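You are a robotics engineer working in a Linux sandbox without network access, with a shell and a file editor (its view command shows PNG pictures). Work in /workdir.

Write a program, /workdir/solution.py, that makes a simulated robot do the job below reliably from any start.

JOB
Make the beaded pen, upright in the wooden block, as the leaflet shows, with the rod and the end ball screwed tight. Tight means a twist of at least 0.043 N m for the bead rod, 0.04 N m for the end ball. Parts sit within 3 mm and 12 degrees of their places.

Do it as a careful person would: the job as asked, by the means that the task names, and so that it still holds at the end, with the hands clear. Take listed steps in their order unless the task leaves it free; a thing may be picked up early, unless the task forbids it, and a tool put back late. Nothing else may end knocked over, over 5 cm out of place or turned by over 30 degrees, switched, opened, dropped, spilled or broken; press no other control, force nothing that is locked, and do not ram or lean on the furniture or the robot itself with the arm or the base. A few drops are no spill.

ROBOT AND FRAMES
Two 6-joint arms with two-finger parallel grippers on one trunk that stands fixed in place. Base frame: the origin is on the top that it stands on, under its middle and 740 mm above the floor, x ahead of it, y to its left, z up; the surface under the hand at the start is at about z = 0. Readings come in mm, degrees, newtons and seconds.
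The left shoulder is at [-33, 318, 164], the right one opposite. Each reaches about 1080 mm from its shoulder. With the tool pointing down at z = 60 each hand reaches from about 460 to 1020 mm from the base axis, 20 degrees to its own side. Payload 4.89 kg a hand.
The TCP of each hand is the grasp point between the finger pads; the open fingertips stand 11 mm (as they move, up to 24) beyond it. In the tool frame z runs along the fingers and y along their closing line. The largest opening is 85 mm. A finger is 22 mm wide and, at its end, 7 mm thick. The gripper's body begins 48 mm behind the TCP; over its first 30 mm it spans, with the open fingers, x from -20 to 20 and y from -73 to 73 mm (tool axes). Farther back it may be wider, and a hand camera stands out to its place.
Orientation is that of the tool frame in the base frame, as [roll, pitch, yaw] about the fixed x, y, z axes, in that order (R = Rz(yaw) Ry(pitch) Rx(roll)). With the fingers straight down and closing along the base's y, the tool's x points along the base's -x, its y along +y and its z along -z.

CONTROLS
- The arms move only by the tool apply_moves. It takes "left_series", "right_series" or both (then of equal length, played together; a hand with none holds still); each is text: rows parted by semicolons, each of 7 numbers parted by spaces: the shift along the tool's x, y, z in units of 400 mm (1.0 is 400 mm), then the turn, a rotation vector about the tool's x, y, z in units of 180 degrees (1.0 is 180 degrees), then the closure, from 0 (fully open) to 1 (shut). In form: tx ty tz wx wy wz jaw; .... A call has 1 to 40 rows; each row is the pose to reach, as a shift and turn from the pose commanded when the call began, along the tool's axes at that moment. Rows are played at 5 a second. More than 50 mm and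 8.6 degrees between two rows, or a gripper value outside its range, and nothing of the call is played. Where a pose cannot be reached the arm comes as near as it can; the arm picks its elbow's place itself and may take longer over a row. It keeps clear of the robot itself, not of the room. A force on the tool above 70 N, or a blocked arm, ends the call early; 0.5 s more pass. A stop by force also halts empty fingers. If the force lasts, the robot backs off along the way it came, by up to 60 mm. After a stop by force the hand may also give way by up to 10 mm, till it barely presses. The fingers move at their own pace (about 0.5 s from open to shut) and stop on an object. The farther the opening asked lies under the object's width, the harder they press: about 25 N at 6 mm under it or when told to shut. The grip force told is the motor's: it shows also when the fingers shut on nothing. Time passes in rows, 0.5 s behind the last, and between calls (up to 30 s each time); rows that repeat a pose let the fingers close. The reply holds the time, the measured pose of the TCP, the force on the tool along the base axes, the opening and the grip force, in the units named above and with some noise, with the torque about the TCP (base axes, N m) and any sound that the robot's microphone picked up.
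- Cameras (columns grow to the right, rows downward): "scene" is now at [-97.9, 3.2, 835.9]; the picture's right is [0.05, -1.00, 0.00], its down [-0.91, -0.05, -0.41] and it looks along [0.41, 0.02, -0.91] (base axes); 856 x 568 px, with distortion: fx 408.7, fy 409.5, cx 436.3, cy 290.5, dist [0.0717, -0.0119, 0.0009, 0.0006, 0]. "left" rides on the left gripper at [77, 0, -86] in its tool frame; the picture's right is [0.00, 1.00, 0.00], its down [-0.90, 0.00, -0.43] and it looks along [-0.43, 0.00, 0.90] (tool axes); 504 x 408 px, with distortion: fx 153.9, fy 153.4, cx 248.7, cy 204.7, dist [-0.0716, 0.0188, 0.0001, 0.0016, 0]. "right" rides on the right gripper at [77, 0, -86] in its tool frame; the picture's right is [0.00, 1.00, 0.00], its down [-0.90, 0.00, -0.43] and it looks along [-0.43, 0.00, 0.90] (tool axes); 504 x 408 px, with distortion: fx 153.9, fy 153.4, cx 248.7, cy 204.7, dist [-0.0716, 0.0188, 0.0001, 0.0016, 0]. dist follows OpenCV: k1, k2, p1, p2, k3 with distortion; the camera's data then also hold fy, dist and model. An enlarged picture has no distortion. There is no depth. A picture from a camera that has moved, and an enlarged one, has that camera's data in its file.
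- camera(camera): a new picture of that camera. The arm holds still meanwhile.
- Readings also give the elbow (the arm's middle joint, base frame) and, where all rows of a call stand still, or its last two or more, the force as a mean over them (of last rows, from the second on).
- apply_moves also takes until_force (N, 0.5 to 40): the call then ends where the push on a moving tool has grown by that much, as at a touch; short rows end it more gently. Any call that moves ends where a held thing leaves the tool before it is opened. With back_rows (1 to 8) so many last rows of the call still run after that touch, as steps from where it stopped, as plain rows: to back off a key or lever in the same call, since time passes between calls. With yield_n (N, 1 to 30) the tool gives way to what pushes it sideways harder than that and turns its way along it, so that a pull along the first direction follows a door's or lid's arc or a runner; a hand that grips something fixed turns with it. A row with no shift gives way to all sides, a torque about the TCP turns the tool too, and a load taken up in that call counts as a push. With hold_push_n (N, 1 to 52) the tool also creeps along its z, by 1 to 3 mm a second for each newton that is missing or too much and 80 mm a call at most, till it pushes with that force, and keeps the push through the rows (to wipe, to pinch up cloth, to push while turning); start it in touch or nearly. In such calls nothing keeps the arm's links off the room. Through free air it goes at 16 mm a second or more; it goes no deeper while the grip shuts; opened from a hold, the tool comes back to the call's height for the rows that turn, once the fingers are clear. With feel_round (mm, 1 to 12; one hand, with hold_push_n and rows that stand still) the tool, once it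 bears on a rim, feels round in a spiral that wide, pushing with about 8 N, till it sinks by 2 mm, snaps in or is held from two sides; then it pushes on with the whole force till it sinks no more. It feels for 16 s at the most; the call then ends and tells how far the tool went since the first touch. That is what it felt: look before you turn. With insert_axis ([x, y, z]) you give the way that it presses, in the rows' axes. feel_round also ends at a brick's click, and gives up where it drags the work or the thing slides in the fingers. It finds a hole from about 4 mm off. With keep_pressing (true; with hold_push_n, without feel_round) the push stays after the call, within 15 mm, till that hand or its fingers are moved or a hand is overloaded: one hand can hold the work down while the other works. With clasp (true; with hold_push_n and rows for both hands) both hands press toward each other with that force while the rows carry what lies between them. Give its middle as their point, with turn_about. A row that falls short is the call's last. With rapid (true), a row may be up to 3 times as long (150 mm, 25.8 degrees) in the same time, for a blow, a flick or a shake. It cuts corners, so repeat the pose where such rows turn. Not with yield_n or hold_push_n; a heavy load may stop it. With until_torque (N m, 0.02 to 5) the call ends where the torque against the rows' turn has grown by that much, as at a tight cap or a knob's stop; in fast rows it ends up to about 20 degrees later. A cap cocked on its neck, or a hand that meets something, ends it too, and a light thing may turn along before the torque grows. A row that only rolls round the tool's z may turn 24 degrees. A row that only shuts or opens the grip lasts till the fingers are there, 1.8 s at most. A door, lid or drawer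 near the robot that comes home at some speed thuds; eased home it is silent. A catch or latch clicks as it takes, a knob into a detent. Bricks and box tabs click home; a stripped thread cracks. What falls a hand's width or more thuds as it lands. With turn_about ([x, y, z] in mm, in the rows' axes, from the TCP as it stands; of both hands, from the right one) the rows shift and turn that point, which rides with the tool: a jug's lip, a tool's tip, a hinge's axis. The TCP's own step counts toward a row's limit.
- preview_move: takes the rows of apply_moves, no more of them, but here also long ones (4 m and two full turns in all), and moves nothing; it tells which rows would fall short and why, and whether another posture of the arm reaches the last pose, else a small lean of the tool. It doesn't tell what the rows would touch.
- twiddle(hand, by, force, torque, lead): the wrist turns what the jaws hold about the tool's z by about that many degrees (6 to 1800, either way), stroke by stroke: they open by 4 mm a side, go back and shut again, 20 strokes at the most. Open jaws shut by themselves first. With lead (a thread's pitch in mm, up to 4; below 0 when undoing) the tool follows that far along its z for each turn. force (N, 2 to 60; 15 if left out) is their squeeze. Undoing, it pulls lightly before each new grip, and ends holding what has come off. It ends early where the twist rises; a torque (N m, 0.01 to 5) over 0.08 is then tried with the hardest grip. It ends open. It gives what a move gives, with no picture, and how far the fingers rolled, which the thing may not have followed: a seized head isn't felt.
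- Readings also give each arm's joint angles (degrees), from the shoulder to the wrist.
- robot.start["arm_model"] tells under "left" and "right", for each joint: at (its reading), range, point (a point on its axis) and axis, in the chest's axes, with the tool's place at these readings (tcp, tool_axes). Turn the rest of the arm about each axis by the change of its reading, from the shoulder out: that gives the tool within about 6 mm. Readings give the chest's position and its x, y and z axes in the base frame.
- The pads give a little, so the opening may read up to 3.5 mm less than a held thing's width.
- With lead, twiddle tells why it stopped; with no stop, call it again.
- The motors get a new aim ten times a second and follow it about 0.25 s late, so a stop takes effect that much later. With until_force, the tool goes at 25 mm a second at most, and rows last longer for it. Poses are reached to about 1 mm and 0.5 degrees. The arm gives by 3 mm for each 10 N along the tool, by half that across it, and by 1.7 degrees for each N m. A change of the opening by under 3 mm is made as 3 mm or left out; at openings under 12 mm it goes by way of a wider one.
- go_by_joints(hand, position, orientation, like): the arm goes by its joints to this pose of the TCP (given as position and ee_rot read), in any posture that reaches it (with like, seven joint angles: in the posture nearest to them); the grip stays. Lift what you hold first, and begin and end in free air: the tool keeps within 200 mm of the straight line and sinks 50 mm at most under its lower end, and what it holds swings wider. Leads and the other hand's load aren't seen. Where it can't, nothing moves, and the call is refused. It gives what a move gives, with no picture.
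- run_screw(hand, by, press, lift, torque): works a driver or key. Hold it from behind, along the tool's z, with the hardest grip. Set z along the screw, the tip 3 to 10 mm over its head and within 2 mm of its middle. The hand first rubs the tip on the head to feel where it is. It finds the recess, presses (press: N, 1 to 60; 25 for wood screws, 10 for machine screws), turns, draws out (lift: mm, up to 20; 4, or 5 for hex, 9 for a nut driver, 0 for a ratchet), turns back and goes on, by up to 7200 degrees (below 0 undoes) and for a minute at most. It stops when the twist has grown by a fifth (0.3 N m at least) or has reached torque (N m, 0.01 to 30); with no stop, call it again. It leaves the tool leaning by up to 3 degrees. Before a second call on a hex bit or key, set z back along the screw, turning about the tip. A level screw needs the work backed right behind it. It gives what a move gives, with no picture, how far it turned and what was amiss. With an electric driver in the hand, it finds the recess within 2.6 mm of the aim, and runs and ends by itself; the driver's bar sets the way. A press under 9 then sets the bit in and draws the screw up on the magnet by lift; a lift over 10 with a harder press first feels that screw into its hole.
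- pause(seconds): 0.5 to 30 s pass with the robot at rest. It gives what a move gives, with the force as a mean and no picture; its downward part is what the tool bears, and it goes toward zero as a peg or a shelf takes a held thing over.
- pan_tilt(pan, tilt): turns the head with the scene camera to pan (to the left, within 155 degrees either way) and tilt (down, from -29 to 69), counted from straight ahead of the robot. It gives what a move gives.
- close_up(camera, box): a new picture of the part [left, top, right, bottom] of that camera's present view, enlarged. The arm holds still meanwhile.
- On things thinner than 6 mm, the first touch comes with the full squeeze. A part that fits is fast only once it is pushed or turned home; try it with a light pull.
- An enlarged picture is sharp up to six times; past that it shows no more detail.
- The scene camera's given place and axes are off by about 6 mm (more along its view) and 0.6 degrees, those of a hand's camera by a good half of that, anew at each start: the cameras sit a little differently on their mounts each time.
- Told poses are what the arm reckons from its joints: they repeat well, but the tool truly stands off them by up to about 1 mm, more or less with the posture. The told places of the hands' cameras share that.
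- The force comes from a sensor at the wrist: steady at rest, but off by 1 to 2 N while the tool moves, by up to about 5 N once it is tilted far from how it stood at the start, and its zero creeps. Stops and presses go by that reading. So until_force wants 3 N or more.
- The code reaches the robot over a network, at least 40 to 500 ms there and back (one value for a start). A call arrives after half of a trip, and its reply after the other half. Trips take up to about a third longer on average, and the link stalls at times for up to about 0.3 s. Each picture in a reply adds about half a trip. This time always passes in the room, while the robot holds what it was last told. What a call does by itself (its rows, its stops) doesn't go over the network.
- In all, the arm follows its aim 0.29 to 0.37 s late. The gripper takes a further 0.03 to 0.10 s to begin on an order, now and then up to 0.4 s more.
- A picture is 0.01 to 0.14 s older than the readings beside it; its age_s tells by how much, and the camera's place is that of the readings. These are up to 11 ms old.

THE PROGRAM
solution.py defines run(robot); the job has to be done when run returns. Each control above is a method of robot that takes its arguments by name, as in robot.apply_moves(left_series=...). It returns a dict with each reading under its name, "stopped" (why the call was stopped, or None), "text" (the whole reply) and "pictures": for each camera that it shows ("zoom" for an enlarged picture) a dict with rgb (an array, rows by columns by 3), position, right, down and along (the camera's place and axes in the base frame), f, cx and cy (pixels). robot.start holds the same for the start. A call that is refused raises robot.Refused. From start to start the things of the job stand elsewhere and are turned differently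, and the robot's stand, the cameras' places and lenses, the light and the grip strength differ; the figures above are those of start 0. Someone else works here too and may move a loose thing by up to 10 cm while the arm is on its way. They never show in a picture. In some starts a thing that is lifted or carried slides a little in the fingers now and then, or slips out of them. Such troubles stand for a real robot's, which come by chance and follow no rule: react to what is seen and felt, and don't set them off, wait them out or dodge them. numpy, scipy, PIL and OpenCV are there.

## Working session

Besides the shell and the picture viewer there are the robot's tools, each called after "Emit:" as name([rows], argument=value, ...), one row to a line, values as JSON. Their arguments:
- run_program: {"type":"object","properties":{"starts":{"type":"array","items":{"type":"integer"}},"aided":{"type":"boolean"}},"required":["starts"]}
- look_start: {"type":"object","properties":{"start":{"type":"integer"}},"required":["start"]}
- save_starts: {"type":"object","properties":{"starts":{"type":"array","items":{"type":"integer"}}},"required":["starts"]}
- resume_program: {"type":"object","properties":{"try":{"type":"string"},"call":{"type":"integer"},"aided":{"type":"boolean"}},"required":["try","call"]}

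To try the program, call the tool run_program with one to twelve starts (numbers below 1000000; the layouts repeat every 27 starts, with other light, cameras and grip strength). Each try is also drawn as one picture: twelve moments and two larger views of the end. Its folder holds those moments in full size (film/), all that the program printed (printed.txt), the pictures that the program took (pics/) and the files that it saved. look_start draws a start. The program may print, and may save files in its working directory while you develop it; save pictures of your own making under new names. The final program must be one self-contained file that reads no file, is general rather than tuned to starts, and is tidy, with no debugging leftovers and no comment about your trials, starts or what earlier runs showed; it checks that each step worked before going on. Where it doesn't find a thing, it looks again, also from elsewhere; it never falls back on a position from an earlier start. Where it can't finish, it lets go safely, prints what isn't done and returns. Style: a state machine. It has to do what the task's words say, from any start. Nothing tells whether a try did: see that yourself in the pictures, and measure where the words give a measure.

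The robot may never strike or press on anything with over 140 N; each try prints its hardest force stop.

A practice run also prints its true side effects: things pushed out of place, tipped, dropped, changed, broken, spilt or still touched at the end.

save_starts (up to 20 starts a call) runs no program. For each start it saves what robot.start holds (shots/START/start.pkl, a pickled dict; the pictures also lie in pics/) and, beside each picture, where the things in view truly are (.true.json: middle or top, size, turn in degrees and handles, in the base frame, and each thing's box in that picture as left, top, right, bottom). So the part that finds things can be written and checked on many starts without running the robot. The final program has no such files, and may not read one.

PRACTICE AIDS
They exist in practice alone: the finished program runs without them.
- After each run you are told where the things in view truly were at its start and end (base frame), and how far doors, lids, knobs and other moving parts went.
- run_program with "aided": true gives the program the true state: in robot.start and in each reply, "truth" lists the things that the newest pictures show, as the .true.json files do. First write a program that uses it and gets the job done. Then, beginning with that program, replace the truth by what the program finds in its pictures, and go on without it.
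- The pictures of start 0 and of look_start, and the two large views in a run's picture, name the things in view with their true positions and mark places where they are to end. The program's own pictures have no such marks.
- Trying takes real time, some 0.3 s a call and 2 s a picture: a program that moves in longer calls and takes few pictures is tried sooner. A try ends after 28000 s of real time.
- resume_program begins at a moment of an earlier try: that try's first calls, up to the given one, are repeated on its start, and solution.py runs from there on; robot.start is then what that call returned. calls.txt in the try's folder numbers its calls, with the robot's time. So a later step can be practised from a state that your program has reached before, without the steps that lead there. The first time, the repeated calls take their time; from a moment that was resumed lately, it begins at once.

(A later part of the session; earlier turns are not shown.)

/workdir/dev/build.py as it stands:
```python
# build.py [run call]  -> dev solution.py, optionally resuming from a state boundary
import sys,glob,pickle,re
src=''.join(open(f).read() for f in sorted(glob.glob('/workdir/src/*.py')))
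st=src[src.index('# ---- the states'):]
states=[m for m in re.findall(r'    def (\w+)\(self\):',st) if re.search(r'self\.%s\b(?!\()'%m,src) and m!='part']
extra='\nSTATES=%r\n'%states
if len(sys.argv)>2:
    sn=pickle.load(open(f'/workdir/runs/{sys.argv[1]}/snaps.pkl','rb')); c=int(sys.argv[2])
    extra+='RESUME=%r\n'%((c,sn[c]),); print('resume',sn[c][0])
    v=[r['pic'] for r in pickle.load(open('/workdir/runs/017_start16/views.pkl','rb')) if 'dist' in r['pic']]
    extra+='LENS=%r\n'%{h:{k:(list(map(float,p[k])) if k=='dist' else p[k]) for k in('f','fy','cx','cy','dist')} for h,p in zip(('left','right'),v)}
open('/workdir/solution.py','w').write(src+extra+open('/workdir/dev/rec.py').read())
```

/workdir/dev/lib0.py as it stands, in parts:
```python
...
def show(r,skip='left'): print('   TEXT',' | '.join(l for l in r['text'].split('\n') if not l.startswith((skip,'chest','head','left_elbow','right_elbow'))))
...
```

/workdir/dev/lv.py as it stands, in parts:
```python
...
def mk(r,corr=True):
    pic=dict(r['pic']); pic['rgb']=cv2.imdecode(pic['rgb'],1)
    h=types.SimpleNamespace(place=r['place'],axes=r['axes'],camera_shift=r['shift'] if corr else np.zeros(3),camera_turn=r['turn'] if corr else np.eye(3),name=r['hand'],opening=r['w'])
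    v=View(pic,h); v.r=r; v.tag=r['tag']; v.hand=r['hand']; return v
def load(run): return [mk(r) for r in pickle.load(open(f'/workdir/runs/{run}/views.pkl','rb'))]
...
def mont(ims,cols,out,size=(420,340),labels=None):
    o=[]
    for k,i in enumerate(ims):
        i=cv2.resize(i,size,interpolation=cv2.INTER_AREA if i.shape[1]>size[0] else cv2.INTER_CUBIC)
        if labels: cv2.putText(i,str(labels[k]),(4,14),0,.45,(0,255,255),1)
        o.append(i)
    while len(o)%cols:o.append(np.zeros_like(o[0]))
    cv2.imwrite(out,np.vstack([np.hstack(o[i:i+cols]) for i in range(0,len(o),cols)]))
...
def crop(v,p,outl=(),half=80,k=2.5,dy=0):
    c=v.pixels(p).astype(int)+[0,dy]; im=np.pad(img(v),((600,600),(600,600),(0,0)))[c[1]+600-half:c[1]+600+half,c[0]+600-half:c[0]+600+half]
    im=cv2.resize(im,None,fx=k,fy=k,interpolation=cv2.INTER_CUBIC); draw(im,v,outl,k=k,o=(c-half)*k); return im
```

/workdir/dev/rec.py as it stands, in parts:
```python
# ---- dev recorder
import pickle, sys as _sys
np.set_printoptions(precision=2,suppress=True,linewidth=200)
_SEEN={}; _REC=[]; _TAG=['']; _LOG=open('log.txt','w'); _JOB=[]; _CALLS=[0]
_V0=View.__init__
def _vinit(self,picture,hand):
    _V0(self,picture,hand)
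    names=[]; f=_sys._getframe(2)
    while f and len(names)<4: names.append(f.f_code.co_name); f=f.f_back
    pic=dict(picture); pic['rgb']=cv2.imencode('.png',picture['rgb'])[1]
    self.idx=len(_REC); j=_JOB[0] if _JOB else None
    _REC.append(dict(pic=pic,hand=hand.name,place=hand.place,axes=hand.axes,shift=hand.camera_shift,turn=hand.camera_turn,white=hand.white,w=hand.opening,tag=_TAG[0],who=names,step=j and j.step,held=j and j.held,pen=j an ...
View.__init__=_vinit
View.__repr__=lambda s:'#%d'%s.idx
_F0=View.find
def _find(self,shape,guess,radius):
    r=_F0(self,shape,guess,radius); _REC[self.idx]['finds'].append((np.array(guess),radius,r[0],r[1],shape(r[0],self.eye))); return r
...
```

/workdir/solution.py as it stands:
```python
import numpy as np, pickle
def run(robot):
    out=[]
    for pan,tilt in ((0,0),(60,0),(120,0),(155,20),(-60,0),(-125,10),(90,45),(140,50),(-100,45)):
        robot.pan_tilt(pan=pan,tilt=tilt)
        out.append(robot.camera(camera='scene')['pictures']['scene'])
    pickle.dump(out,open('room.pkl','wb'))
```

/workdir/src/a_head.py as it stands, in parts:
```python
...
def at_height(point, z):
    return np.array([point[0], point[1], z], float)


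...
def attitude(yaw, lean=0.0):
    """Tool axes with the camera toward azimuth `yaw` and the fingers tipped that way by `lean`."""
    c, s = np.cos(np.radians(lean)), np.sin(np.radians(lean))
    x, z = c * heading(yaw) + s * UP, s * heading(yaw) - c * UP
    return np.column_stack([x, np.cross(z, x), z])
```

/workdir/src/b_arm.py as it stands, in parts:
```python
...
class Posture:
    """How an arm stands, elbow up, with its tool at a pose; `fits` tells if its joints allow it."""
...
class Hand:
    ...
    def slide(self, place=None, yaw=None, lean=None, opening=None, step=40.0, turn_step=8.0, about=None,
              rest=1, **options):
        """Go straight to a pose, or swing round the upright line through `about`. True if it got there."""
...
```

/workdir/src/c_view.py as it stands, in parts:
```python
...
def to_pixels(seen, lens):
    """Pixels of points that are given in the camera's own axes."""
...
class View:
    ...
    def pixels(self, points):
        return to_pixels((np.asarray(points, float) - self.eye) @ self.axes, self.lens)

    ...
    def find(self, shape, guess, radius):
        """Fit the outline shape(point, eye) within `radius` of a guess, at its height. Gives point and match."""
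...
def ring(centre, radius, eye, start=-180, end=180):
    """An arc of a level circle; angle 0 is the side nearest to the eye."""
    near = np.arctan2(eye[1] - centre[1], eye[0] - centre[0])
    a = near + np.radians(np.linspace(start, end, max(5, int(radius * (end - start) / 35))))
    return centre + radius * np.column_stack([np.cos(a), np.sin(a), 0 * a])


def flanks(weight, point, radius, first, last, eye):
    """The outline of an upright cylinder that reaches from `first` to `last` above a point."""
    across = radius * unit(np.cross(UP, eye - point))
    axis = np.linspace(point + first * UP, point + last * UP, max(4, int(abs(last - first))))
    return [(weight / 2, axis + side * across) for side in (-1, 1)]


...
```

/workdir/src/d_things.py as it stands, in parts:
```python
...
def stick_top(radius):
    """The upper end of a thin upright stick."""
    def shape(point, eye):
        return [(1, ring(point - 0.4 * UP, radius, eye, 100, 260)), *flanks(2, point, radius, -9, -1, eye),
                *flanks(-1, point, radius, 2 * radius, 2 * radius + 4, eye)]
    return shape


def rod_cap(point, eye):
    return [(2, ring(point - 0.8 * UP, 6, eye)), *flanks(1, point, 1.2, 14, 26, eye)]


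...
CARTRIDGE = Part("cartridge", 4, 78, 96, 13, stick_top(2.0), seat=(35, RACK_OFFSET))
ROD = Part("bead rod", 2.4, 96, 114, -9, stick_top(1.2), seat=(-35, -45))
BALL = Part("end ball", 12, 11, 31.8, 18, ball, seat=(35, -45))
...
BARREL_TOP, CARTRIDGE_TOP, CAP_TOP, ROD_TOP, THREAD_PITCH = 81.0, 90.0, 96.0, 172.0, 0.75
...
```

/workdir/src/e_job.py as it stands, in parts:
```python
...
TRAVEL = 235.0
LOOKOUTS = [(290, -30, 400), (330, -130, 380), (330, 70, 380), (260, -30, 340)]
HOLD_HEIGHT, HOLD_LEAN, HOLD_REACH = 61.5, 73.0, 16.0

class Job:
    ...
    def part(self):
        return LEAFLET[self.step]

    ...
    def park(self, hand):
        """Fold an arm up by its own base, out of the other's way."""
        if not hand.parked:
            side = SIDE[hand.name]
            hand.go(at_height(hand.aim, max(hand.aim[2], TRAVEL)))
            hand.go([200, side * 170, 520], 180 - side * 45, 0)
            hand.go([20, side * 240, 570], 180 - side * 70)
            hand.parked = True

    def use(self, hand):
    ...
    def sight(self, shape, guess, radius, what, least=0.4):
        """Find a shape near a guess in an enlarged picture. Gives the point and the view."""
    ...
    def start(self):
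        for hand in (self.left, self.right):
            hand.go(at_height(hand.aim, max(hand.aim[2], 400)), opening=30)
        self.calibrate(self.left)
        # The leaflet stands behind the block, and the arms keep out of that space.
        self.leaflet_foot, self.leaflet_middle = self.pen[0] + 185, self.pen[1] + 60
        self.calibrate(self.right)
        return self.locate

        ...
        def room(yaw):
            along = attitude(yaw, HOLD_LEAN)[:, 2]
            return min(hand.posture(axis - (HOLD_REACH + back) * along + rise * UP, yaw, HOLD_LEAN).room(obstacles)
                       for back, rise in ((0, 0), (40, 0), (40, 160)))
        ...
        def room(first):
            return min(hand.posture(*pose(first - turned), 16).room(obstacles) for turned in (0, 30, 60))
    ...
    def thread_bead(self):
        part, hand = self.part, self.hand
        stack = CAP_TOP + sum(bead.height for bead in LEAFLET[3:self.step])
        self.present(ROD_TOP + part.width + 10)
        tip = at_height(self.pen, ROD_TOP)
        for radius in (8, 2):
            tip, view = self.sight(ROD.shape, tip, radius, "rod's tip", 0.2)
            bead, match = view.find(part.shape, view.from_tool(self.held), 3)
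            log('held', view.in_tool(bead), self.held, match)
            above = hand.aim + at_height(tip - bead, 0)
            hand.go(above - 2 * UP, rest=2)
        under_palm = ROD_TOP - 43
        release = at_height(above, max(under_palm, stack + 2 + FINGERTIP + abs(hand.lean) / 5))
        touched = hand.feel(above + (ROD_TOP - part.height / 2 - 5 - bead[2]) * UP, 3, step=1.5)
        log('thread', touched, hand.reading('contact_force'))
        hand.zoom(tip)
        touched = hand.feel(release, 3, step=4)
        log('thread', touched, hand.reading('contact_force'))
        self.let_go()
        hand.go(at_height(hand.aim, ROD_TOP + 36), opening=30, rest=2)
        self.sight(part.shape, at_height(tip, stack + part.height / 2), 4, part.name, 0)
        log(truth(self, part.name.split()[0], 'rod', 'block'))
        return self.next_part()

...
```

View /workdir/tmp/a.png

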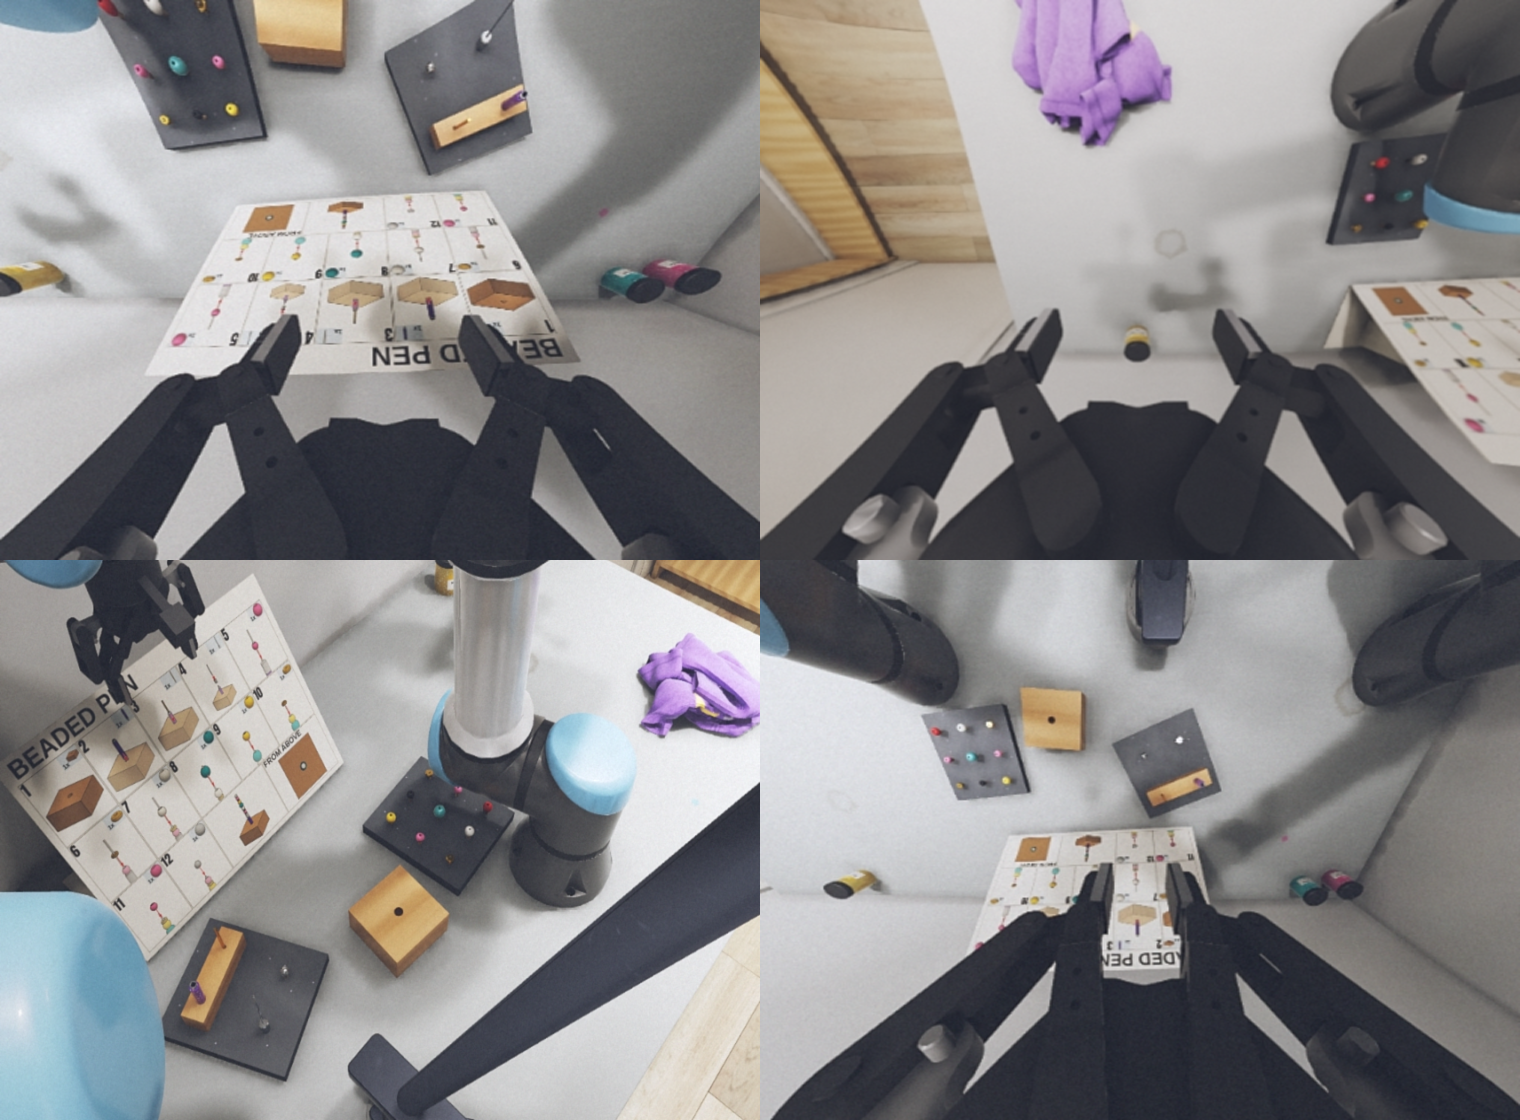

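```bash
cd /workdir && python3 - <<'E'
import glob
src=''.join(open(f).read() for f in sorted(glob.glob('/workdir/src/*.py')))
src+='''
import pickle
def log(*a): pass
def run(robot):
    job=Job(robot); out=[]
    for h in (job.left,job.right): h.go(at_height(h.aim,400))
    job.park(job.right); h=job.left
    h.go([290,-30,450],180,0)
    for yaw,lean in ((180,0),(180,-50),(270,-50),(270,0),(90,-50),(20,-50)):
        ok=h.slide([290,-30,450],yaw,0) and h.slide(lean=lean)
        print(yaw,lean,ok)
        out.append(robot.camera(camera='left')['pictures']['left'])
        h.slide(lean=0)
    pickle.dump(out,open('room.pkl','wb'))
'''
src=src.replace("((180,0),(180,-50),(270,-50),(270,0),(90,-50),(20,-50))","((180,0),(270,0),(270,-40),(225,-40),(90,-40),(20,-40))")
open('solution.py','w').write(src)
E
```

```text
(no output)
```

Emit:
run_program(starts=[2], aided=true)

```text
start 2: the program ran to its end; ended at 57 s after 30 calls; force stops 0; side effects: none; picture: runs/027_start2/film.png
truly, at the start (base frame, mm): wooden pen block middle [171.0, -177.0, 23.0], turned -95.0 degrees; short pen barrel middle [284.0, 81.0, 54.0], turned -65.0 degrees; brass ink cartridge middle [314.0, 18.0, 57.0], turned -65.0 degrees; pink bead middle [229.0, -292.0, 31.0], turned -85.0 degrees; gold spacer middle [294.0, -390.0, 28.0], turned -85.0 degrees; white bead middle [179.0, -349.0, 32.0], turned -85.0 degrees; big teal bead middle [234.0, -344.0, 34.0], turned -85.0 degrees; yellow bead middle [284.0, -287.0, 32.0], turned -85.0 degrees; gold spacer middle [175.0, -297.0, 28.0], turned -85.0 degrees; pink bead middle [239.0, -395.0, 31.0], turned -85.0 degrees; bead rod middle [207.0, 45.0, 66.0], turned -65.0 degrees; end ball middle [236.0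, -19.0, 32.0], turned -65.0 degrees; beaded pen leaflet middle [510.0, -111.0, 133.0], turned -87.0 degrees; pen parts board middle [262.0, 32.0, 24.0], turned -65.0 degrees; purple t-shirt middle [51.0, -840.0, 28.0], its own corners (two of the hem, then the upper outer ends) [[33.0, -903.0, 2.0], [120.0, -874.0, 2.0], [147.0, -844.0, 1.0], [-31.0, -884.0, 1.0]], the middle of its top edge [72.0, -740.0, 2.0], 20% lying open; mica tub middle [565.0, -770.0, 35.0], turned -74.0 degrees
truly, at the end (base frame, mm): wooden pen block middle [171.0, -177.0, 23.0], turned -95.0 degrees; short pen barrel middle [284.0, 81.0, 54.0], turned -65.0 degrees; brass ink cartridge middle [314.0, 18.0, 57.0], turned -65.0 degrees; pink bead middle [229.0, -292.0, 31.0], turned -85.0 degrees; gold spacer middle [294.0, -390.0, 28.0], turned -85.0 degrees; white bead middle [179.0, -349.0, 32.0], turned -85.0 degrees; big teal bead middle [234.0, -344.0, 34.0], turned -85.0 degrees; yellow bead middle [284.0, -287.0, 32.0], turned -85.0 degrees; gold spacer middle [175.0, -297.0, 28.0], turned -85.0 degrees; pink bead middle [239.0, -395.0, 31.0], turned -85.0 degrees; bead rod middle [207.0, 45.0, 66.0], turned -65.0 degrees; end ball middle [236.0, -19.0, 32.0], turned -65.0 degrees; beaded pen leaflet middle [510.0, -111.0, 133.0], turned -87.0 degrees; pen parts board middle [262.0, 32.0, 24.0], turned -65.0 degrees
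180 0 True
270 0 True
270 -40 True
225 -40 True
90 -40 True
20 -40 True
```

```bash
cd /workdir && python3 - <<'E'
exec(open('/workdir/dev/lv.py').read())
import os
d=sorted(glob.glob('runs/*'),key=os.path.getmtime)[-1]; print(d)
R=pickle.load(open(d+'/room.pkl','rb')); ims=[]
for p in R:
    im=np.ascontiguousarray(p['rgb'][...,::-1]); A=np.column_stack([p[k] for k in('right','down','along')])
    for y,col in ((520,(0,0,255)),(570,(0,255,0)),(620,(255,0,0))):
      for P in (np.array([[x,y,0] for x in range(-300,620,40)],float),np.array([[y+50,x,0] for x in range(-700,620,40)],float)):
        S=(P-p['position'])@A; S=S[(S[:,2]>50)&(np.abs(S[:,:2]).max(1)<1.7*S[:,2])]
        for q in to_pixels(S,p): cv2.circle(im,tuple(int(v) for v in q),1,col,-1)
    ims.append(im)
mont(ims,3,'tmp/a.png',(600,486))
E
```

```text
runs/027_start2
```

View /workdir/tmp/a.png

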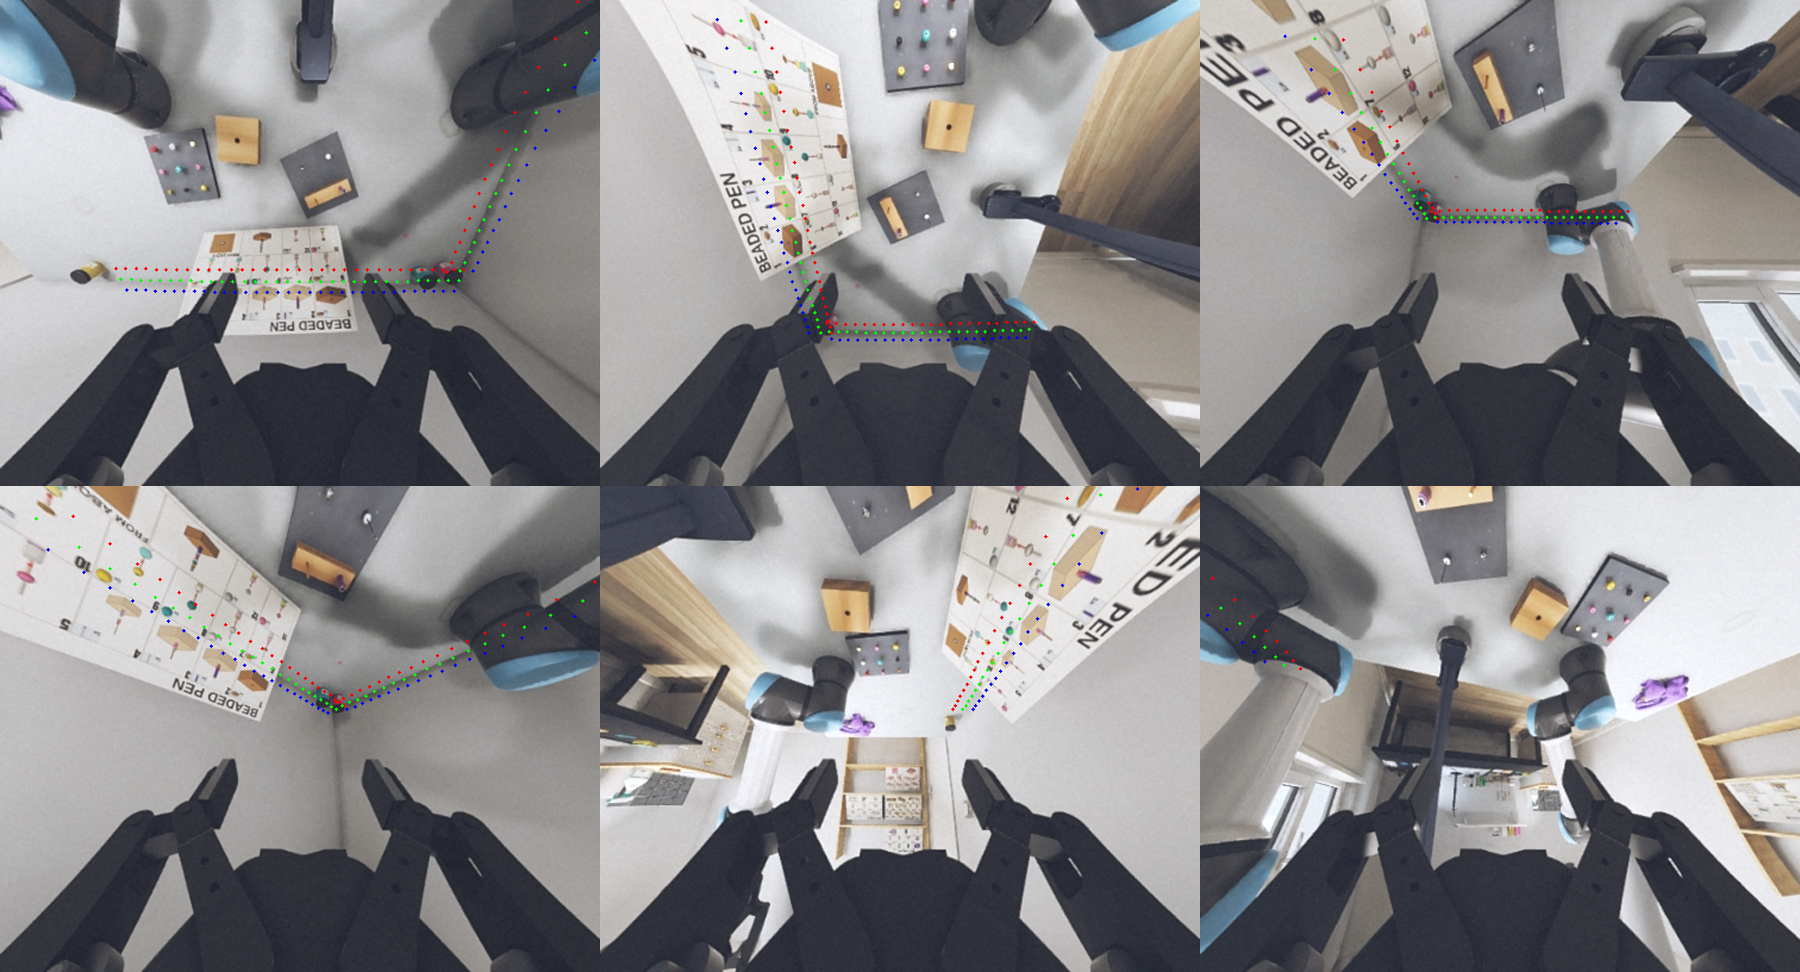

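```bash
cd /workdir && python3 - <<'E'
exec(open('/workdir/dev/lv.py').read())
base=np.array([60,420,164.])
def ymax(p,y,lean=0):
    P=Posture(base,np.array(p,float),attitude(y,lean),30); W=np.vstack([P.root[len(P.root)//2:],P.limb,P.wrist]); return round((W[:,1]+W[:,3]).max()),round((W[:,0]+W[:,3]).max()),P.fits,round(P.neutral_yaw)
path=[((300,-20,300),180),((340,60,560),180),((350,270,640),180),((160,286,660),180)]
for (a,ya),(b,yb) in zip(path,path[1:]):
    print([ymax(np.array(a)+(np.array(b)-a)*t,ya+(yb-ya)*t) for t in np.linspace(0,1,6)])
print('lookouts',[ymax(p,180) for p in LOOKOUTS])
for pen in ((128,-177),(128,-100),(128,-50),(128,50),(300,-177),(300,50),(200,100)):
    pen=np.array([*pen,HOLD_HEIGHT]); along=attitude(240,73)[:,2]; ready=pen-56*along
    print(pen,'travel',ymax(at_height(pen,235),180)[0],[ymax(at_height(ready,z),240,l)[0] for z,l in ((340,0),(310,36),(280,73),(200,73),(78,73))],'alt',[ymax(at_height(ready,z),240,l)[0] for z,l in ((235,0),(235,25),(235,50),(235,73))])
import pickle
for s in range(0,20,2):
    d=pickle.load(open(f'shots/{s}/start.pkl','rb')); print(d['left_position'],d['right_position'],end=' | ')
V=load('025_start0'); W=load('023_start16')
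ims=[]
for v in [V[i] for i in (41,45,46,47,48,65,66)]+[w for w in W if 'thread_bead' in w.r['who'] and len(w.r['finds'])==2][::2][:5]:
    p=v.r['finds'][0][2] if v.r['finds'][0][3]>0.35 else np.array([232.3,-26.3,172])
    ims.append(crop(v,p,half=50,k=4,dy=-15))
mont(ims,4,'tmp/a.png',(400,400))
E
```

```text
[(476, 376, np.True_, 134), (484, 378, np.True_, 136), (487, 379, np.True_, 138), (485, 381, np.True_, 140), (478, 382, np.True_, 143), (466, 390, np.True_, 145)]
[(466, 390, np.True_, 145), (477, 393, np.True_, 150), (482, 395, np.True_, 156), (483, 398, np.True_, 162), (479, 400, np.True_, 169), (471, 402, np.True_, 177)]
[(471, 402, np.True_, 177), (472, 364, np.True_, 177), (473, 326, np.True_, 177), (473, 288, np.True_, 178), (472, 250, np.True_, 179), (472, 212, np.True_, 180)]
lookouts [(472, 371, np.True_, 132), (387, 422, np.True_, 129), (509, 380, np.True_, 145), (486, 349, np.True_, 130)]
[ 128.  -177.    61.5] travel 411 [428, 499, 451, 393, 341] alt [414, 466, 472, 420]
[ 128.  -100.    61.5] travel 446 [498, 553, 521, 477, 374] alt [484, 528, 528, 499]
[128.  -50.   61.5] travel 492 [541, 576, 530, 507, 433] alt [528, 563, 550, 519]
[128.   50.   61.5] travel 584 [611, 557, 480, 480, 480] alt [607, 589, 507, 480]
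[ 300.  -177.    61.5] travel 377 [390, 441, 434, 409, 360] alt [380, 419, 429, 421]
[300.   50.   61.5] travel 506 [519, 490, 481, 481, 481] alt [512, 498, 475, 481]
[200.  100.   61.5] travel 582 [581, 484, 520, 520, 520] alt [579, 519, 486, 520]
[384.8, -57.5, 294.9] [447.2, -532.9, 277.4] | [467.3, -84.9, 327.1] [296.9, -770.8, 324.6] | [544.3, 138.4, 361.8] [537.8, -408.1, 348.5] | [468.0, -81.2, 316.3] [436.7, -485.1, 262.4] | [465.1, -91.9, 277.9] [457.4, -615.9, 257.4] | [617.7, 22.0, 283.2] [605.3, -528.5, 257.6] | [473.2, -38.5, 261.4] [429.3, -470.2, 321.1] | [559.7, 38.0, 314.0] [636.1, -396.5, 312.4] | [387.1, -32.5, 352.0] [477.5, -521.2, 269.6] | [561.1, -8.2, 331.1] [419.1, -478.3, 259.7] | 
```

View /workdir/tmp/a.png

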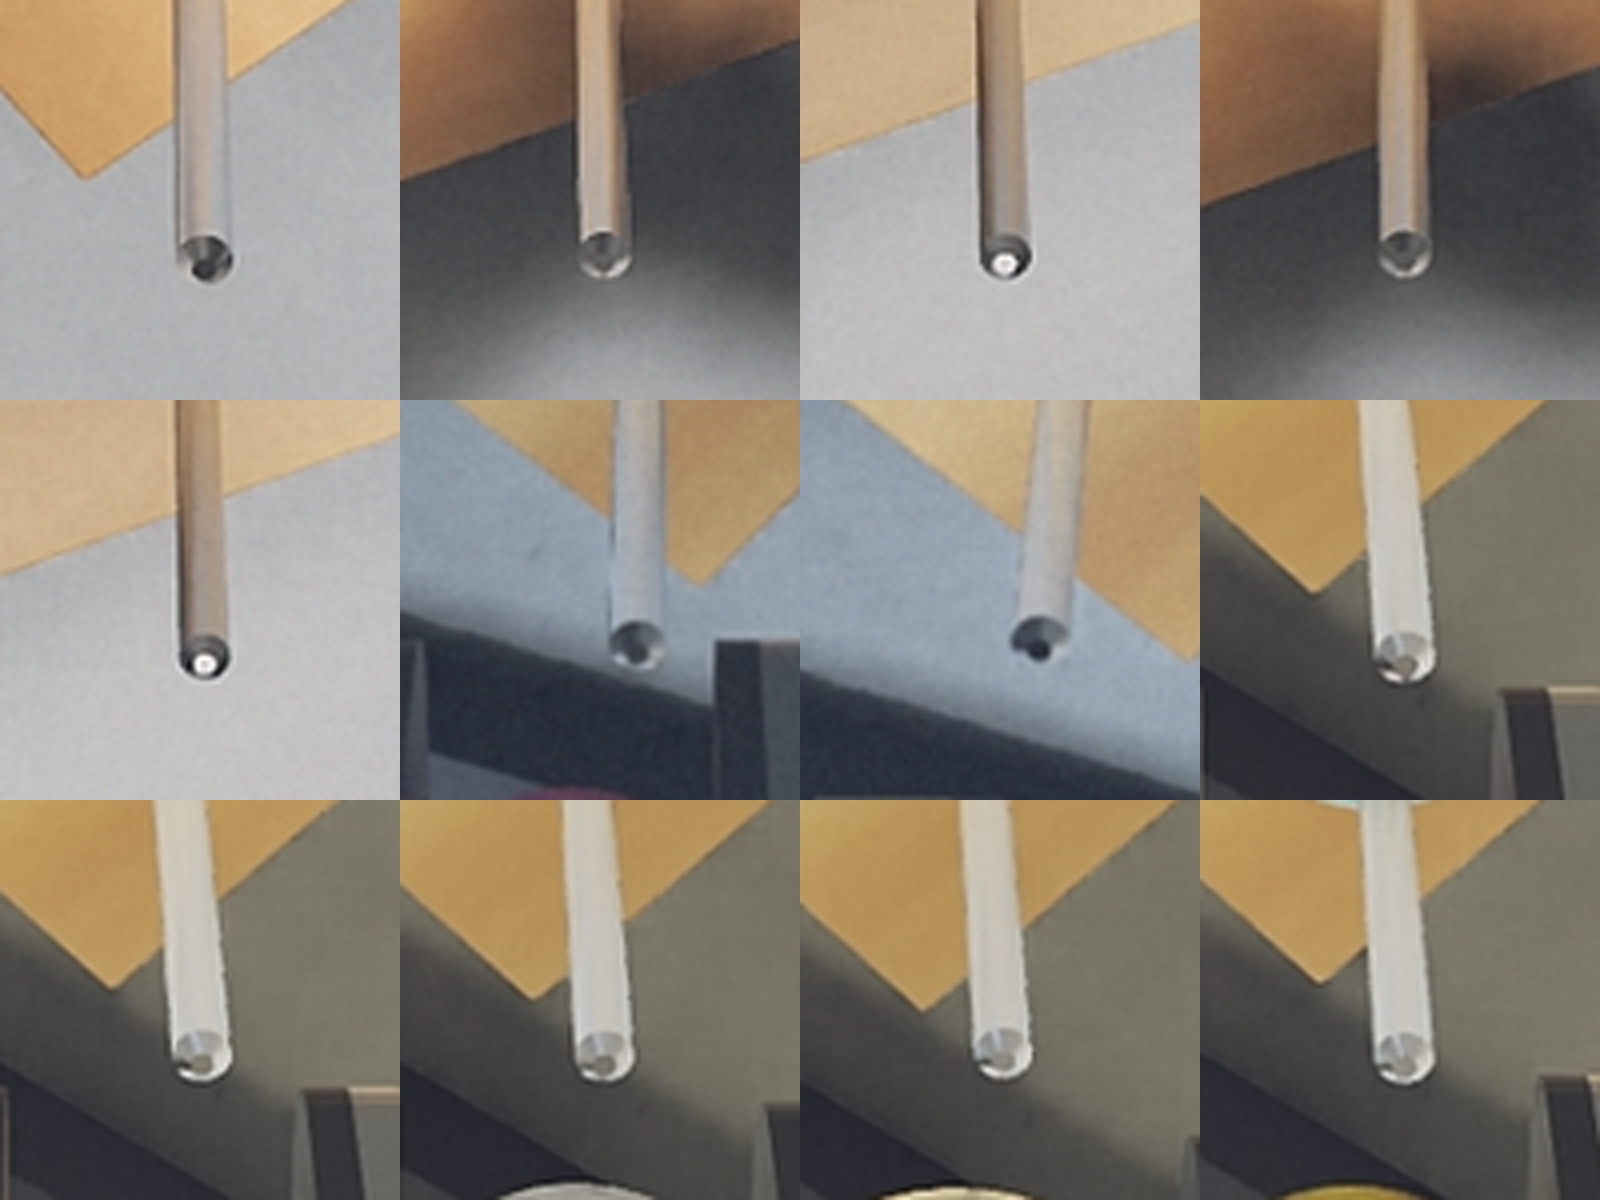

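```bash
cd /workdir && cat > dev/t_tip.py <<'E'
exec(open('/workdir/dev/lv.py').read())
def rod_tip(free):
    def shape(point, eye):
        return [(3, ring(point - 0.7 * UP, 1.2, eye)), (0.7, ring(point, 0.5, eye)), *flanks(3, point, 1.2, -min(free,22), -2, eye),
                *flanks(-1, point, 1.2, 2.5, 6.5, eye)]
    return shape
ring0=ring
def ring(centre, radius, eye, start=-180, end=180):
    near = np.arctan2(eye[1] - centre[1], eye[0] - centre[0])
    a = near + np.radians(np.linspace(start, end, int((radius + 1.5) * (end - start) / 40)))
    return centre + radius * np.column_stack([np.cos(a), np.sin(a), 0 * a])
ims=[]
for run in sys.argv[1:]:
  for v in load(run):
    f=v.r['finds']
    if f and f[0][0][2]>171 and f[0][0][2]<175 and len(f[0][4])==5:
        g=at_height(v.r['pen'],f[0][0][2]); free=ROD_TOP-CAP_TOP-sum(b.height for b in LEAFLET[3:v.r['step']])
        p,m=v.find(rod_tip(free),g,9)
        v2=mk(v.r); c=v.pixels(p).astype(int); v2.slopes[max(c[1]-12,0):c[1]+12,c[0]-12:c[0]+12]=0; v2.slopes[:c[1],c[0]-12:c[0]+12]=0
        p2,m2=v2.find(rod_tip(free),g,9)
        print(run,v.r['step'],free,'new',p,round(m,2),'old',f[0][2][:2]-p[:2],round(f[0][3],2),'rival',round(m2,2),(p2-p)[:2])
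        ims.append(crop(v,p,rod_tip(free)(p,v.eye),half=40,k=3,dy=-15))
mont(ims,8,'tmp/a.png',(200,200))
E
python3 dev/t_tip.py 025_start0 023_start16
```

```text
025_start0 2 76.0 new [232.53 -26.18 174.25] 0.66 old [-0.1  -0.08] 0.64 rival 0.2 [ 0.19 -6.94]
025_start0 2 76.0 new [232.39 -25.96 174.25] 0.67 old [-0.07  0.05] 0.7 rival 0.21 [4.75 8.27]
025_start0 2 76.0 new [232.12 -25.98 174.25] 0.76 old [ 0.06 -0.02] 0.83 rival 0.1 [9.13 1.  ]
025_start0 2 76.0 new [232.3  -26.31 172.  ] 0.73 old [ 0.11 -0.04] 0.8 rival 0.22 [6.17 8.34]
025_start0 2 76.0 new [231.73 -26.24 172.  ] 0.77 old [ 0.02 -0.04] 0.83 rival 0.1 [8.55 2.13]
025_start0 3 76.0 new [232.94 -24.77 172.  ] 0.55 old [ 8.74 -4.4 ] 0.3 rival 0.25 [ -2.56 -15.56]
025_start0 3 76.0 new [233.18 -24.8  172.  ] 0.62 old [ 8.62 -7.41] 0.15 rival 0.2 [ 2.42 -3.07]
023_start16 2 76.0 new [127.8  -57.74 174.25] 0.62 old [-0.11 -0.19] 0.67 rival 0.08 [  2.48 -12.95]
023_start16 2 76.0 new [127.88 -57.98 174.25] 0.58 old [-4.9  -6.82] 0.76 rival 0.51 [-4.93 -6.66]
023_start16 2 76.0 new [127.98 -58.14 174.25] 0.65 old [0.13 0.  ] 0.68 rival 0.14 [-9.39  4.34]
023_start16 2 76.0 new [125.38 -59.57 172.  ] 0.61 old [-2.53 -5.7 ] 0.75 rival 0.4 [-3.67  0.26]
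023_start16 2 76.0 new [125.54 -60.28 172.  ] 0.64 old [0.06 0.15] 0.75 rival 0.17 [-5.54  4.81]
023_start16 3 76.0 new [126.42 -59.87 172.  ] 0.7 old [-0.09  0.28] 0.83 rival 0.22 [ -5.24 -12.27]
023_start16 3 76.0 new [126.28 -59.51 172.  ] 0.73 old [0.02 0.17] 0.84 rival 0.22 [ -1.92 -12.01]
023_start16 4 66.0 new [125.7  -60.01 172.  ] 0.73 old [-0.02  0.2 ] 0.85 rival 0.18 [ -4.43 -12.26]
023_start16 4 66.0 new [126.01 -59.87 172.  ] 0.74 old [0.05 0.12] 0.86 rival 0.27 [ -2.64 -12.  ]
023_start16 5 62.0 new [125.63 -60.32 172.  ] 0.75 old [-0.1   0.23] 0.84 rival 0.36 [ -2.29 -20.34]
023_start16 5 62.0 new [125.7  -60.25 172.  ] 0.73 old [-0.02  0.25] 0.85 rival 0.38 [ -0.2  -20.99]
023_start16 6 50.0 new [125.52 -60.21 172.  ] 0.74 old [0.03 0.03] 0.83 rival 0.22 [-4.31  1.87]
023_start16 6 50.0 new [125.76 -59.92 172.  ] 0.73 old [-0.05  0.2 ] 0.83 rival 0.16 [ -6.2  -12.58]
023_start16 7 34.0 new [125.99 -60.35 172.  ] 0.75 old [-0.03  0.21] 0.86 rival 0.23 [ -6.23 -12.58]
023_start16 7 34.0 new [125.74 -60.4  172.  ] 0.71 old [-0.    0.25] 0.85 rival 0.23 [ -4.2  -11.92]
023_start16 8 22.0 new [125.91 -60.37 172.  ] 0.7 old [-0.07  0.28] 0.83 rival 0.21 [ -4.86 -12.98]
023_start16 8 22.0 new [125.89 -60.37 172.  ] 0.76 old [-0.    0.07] 0.87 rival 0.29 [-10.66   6.76]
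023_start16 9 18.0 new [125.74 -60.33 172.  ] 0.7 old [-0.01  0.13] 0.85 rival 0.27 [ -5.5  -11.37]
023_start16 9 18.0 new [125.9 -60.4 172. ] 0.73 old [-0.07  0.17] 0.86 rival 0.3 [ -2.37 -11.61]
```

View /workdir/tmp/a.png

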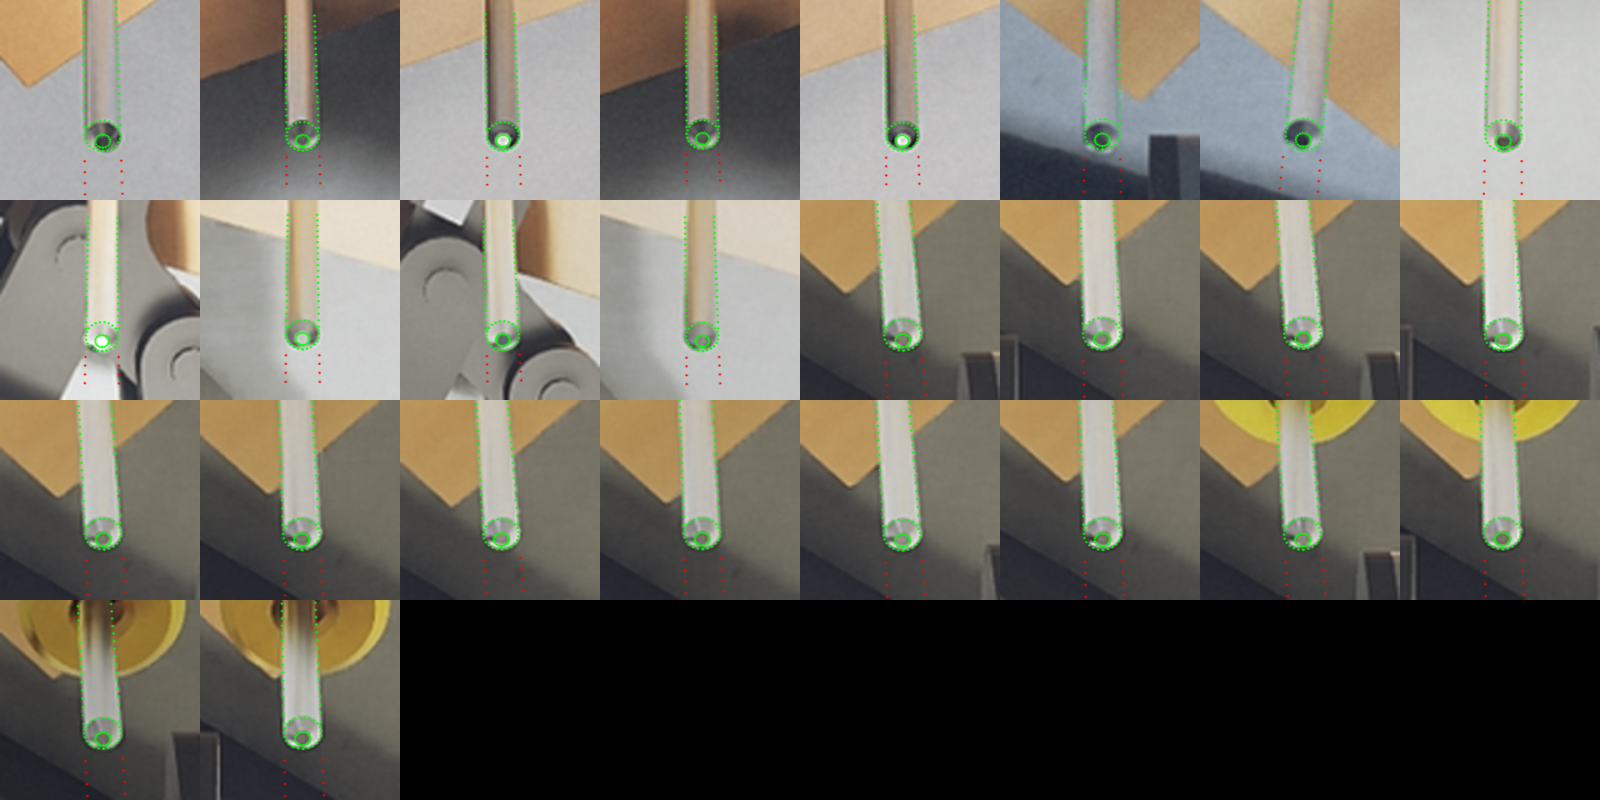

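```bash
cd /workdir && python3 - <<'E'
def sub(f,a,b,n=1):
    s=open(f).read(); assert s.count(a)>=1,(f,a); open(f,'w').write(s.replace(a,b))
sub('src/c_view.py',"max(5, int(radius * (end - start) / 35))","int((radius + 1.5) * (end - start) / 40)")
sub('src/d_things.py','''def rod_cap(point, eye):''','''def rod_tip(bare):
    """The chamfered end of the rod, of which `bare` mm show."""
    def shape(point, eye):
        return [(3, ring(point - 0.7 * UP, 1.2, eye)), (0.7, ring(point, 0.5, eye)),
                *flanks(3, point, 1.2, -min(bare, 22), -2, eye), *flanks(-1, point, 1.2, 2.5, 6.5, eye)]
    return shape


def rod_cap(point, eye):''')
sub('src/d_things.py',"-9, stick_top(1.2), seat","-9, rod_tip(76), seat")
sub('src/e_job.py','''            side = SIDE[hand.name]
            hand.go(at_height(hand.aim, max(hand.aim[2], TRAVEL)))
            hand.go([200, side * 170, 520], 180 - side * 45, 0)
            hand.go([20, side * 240, 570], 180 - side * 70)
            hand.parked = True
''','''            hand.go(at_height(hand.aim, max(hand.aim[2], TRAVEL)))
            for place in PARKING[0 if hand.aim[2] < 300 else 1:]:
                hand.go(place * [1, SIDE[hand.name], 1], 180, 0)
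            hand.parked = True
''')
sub('src/e_job.py','''            side = SIDE[hand.name]
            hand.go([200, side * 170, 520], 180 - side * 45)
''','''            for place in PARKING[-2:0:-1]:
                hand.go(place * [1, SIDE[hand.name], 1])
''')
sub('src/e_job.py','''HOLD_HEIGHT, HOLD_LEAN''','''PARKING = np.array([(300, 0, 300), (340, 60, 520), (350, 270, 640), (160, 286, 660)])
HOLD_HEIGHT, HOLD_LEAN''')
sub('src/e_job.py','''            tip, view = self.sight(ROD.shape, tip, radius, "rod's tip", 0.2)
            bead, match = view.find(part.shape''','''            tip, view = self.sight(rod_tip(ROD_TOP - stack), tip, radius, "rod's tip", 0.4)
            bead, match = view.find(part.shape''')
sub('src/e_job.py','''            tip, view = self.sight(ROD.shape, tip, radius, "rod's tip", 0.2)
            bead, match = view.find(BALL.shape''','''            tip, view = self.sight(rod_tip(8), tip, radius, "rod's tip", 0.4)
            bead, match = view.find(BALL.shape''')
sub('src/e_job.py','''        for hand in (self.left, self.right):
            hand.go(at_height(hand.aim, max(hand.aim[2], 400)), opening=30)
''','''        for hand in (self.left, self.right):
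            hand.go(at_height(hand.aim, max(hand.aim[2], 400)), opening=30)
        for place in PARKING[2:]:
            self.right.go(place * [1, -1, 1], 180, 0)
        self.right.parked = True
''')
E
python3 dev/build.py
```

```text
(no output)
```

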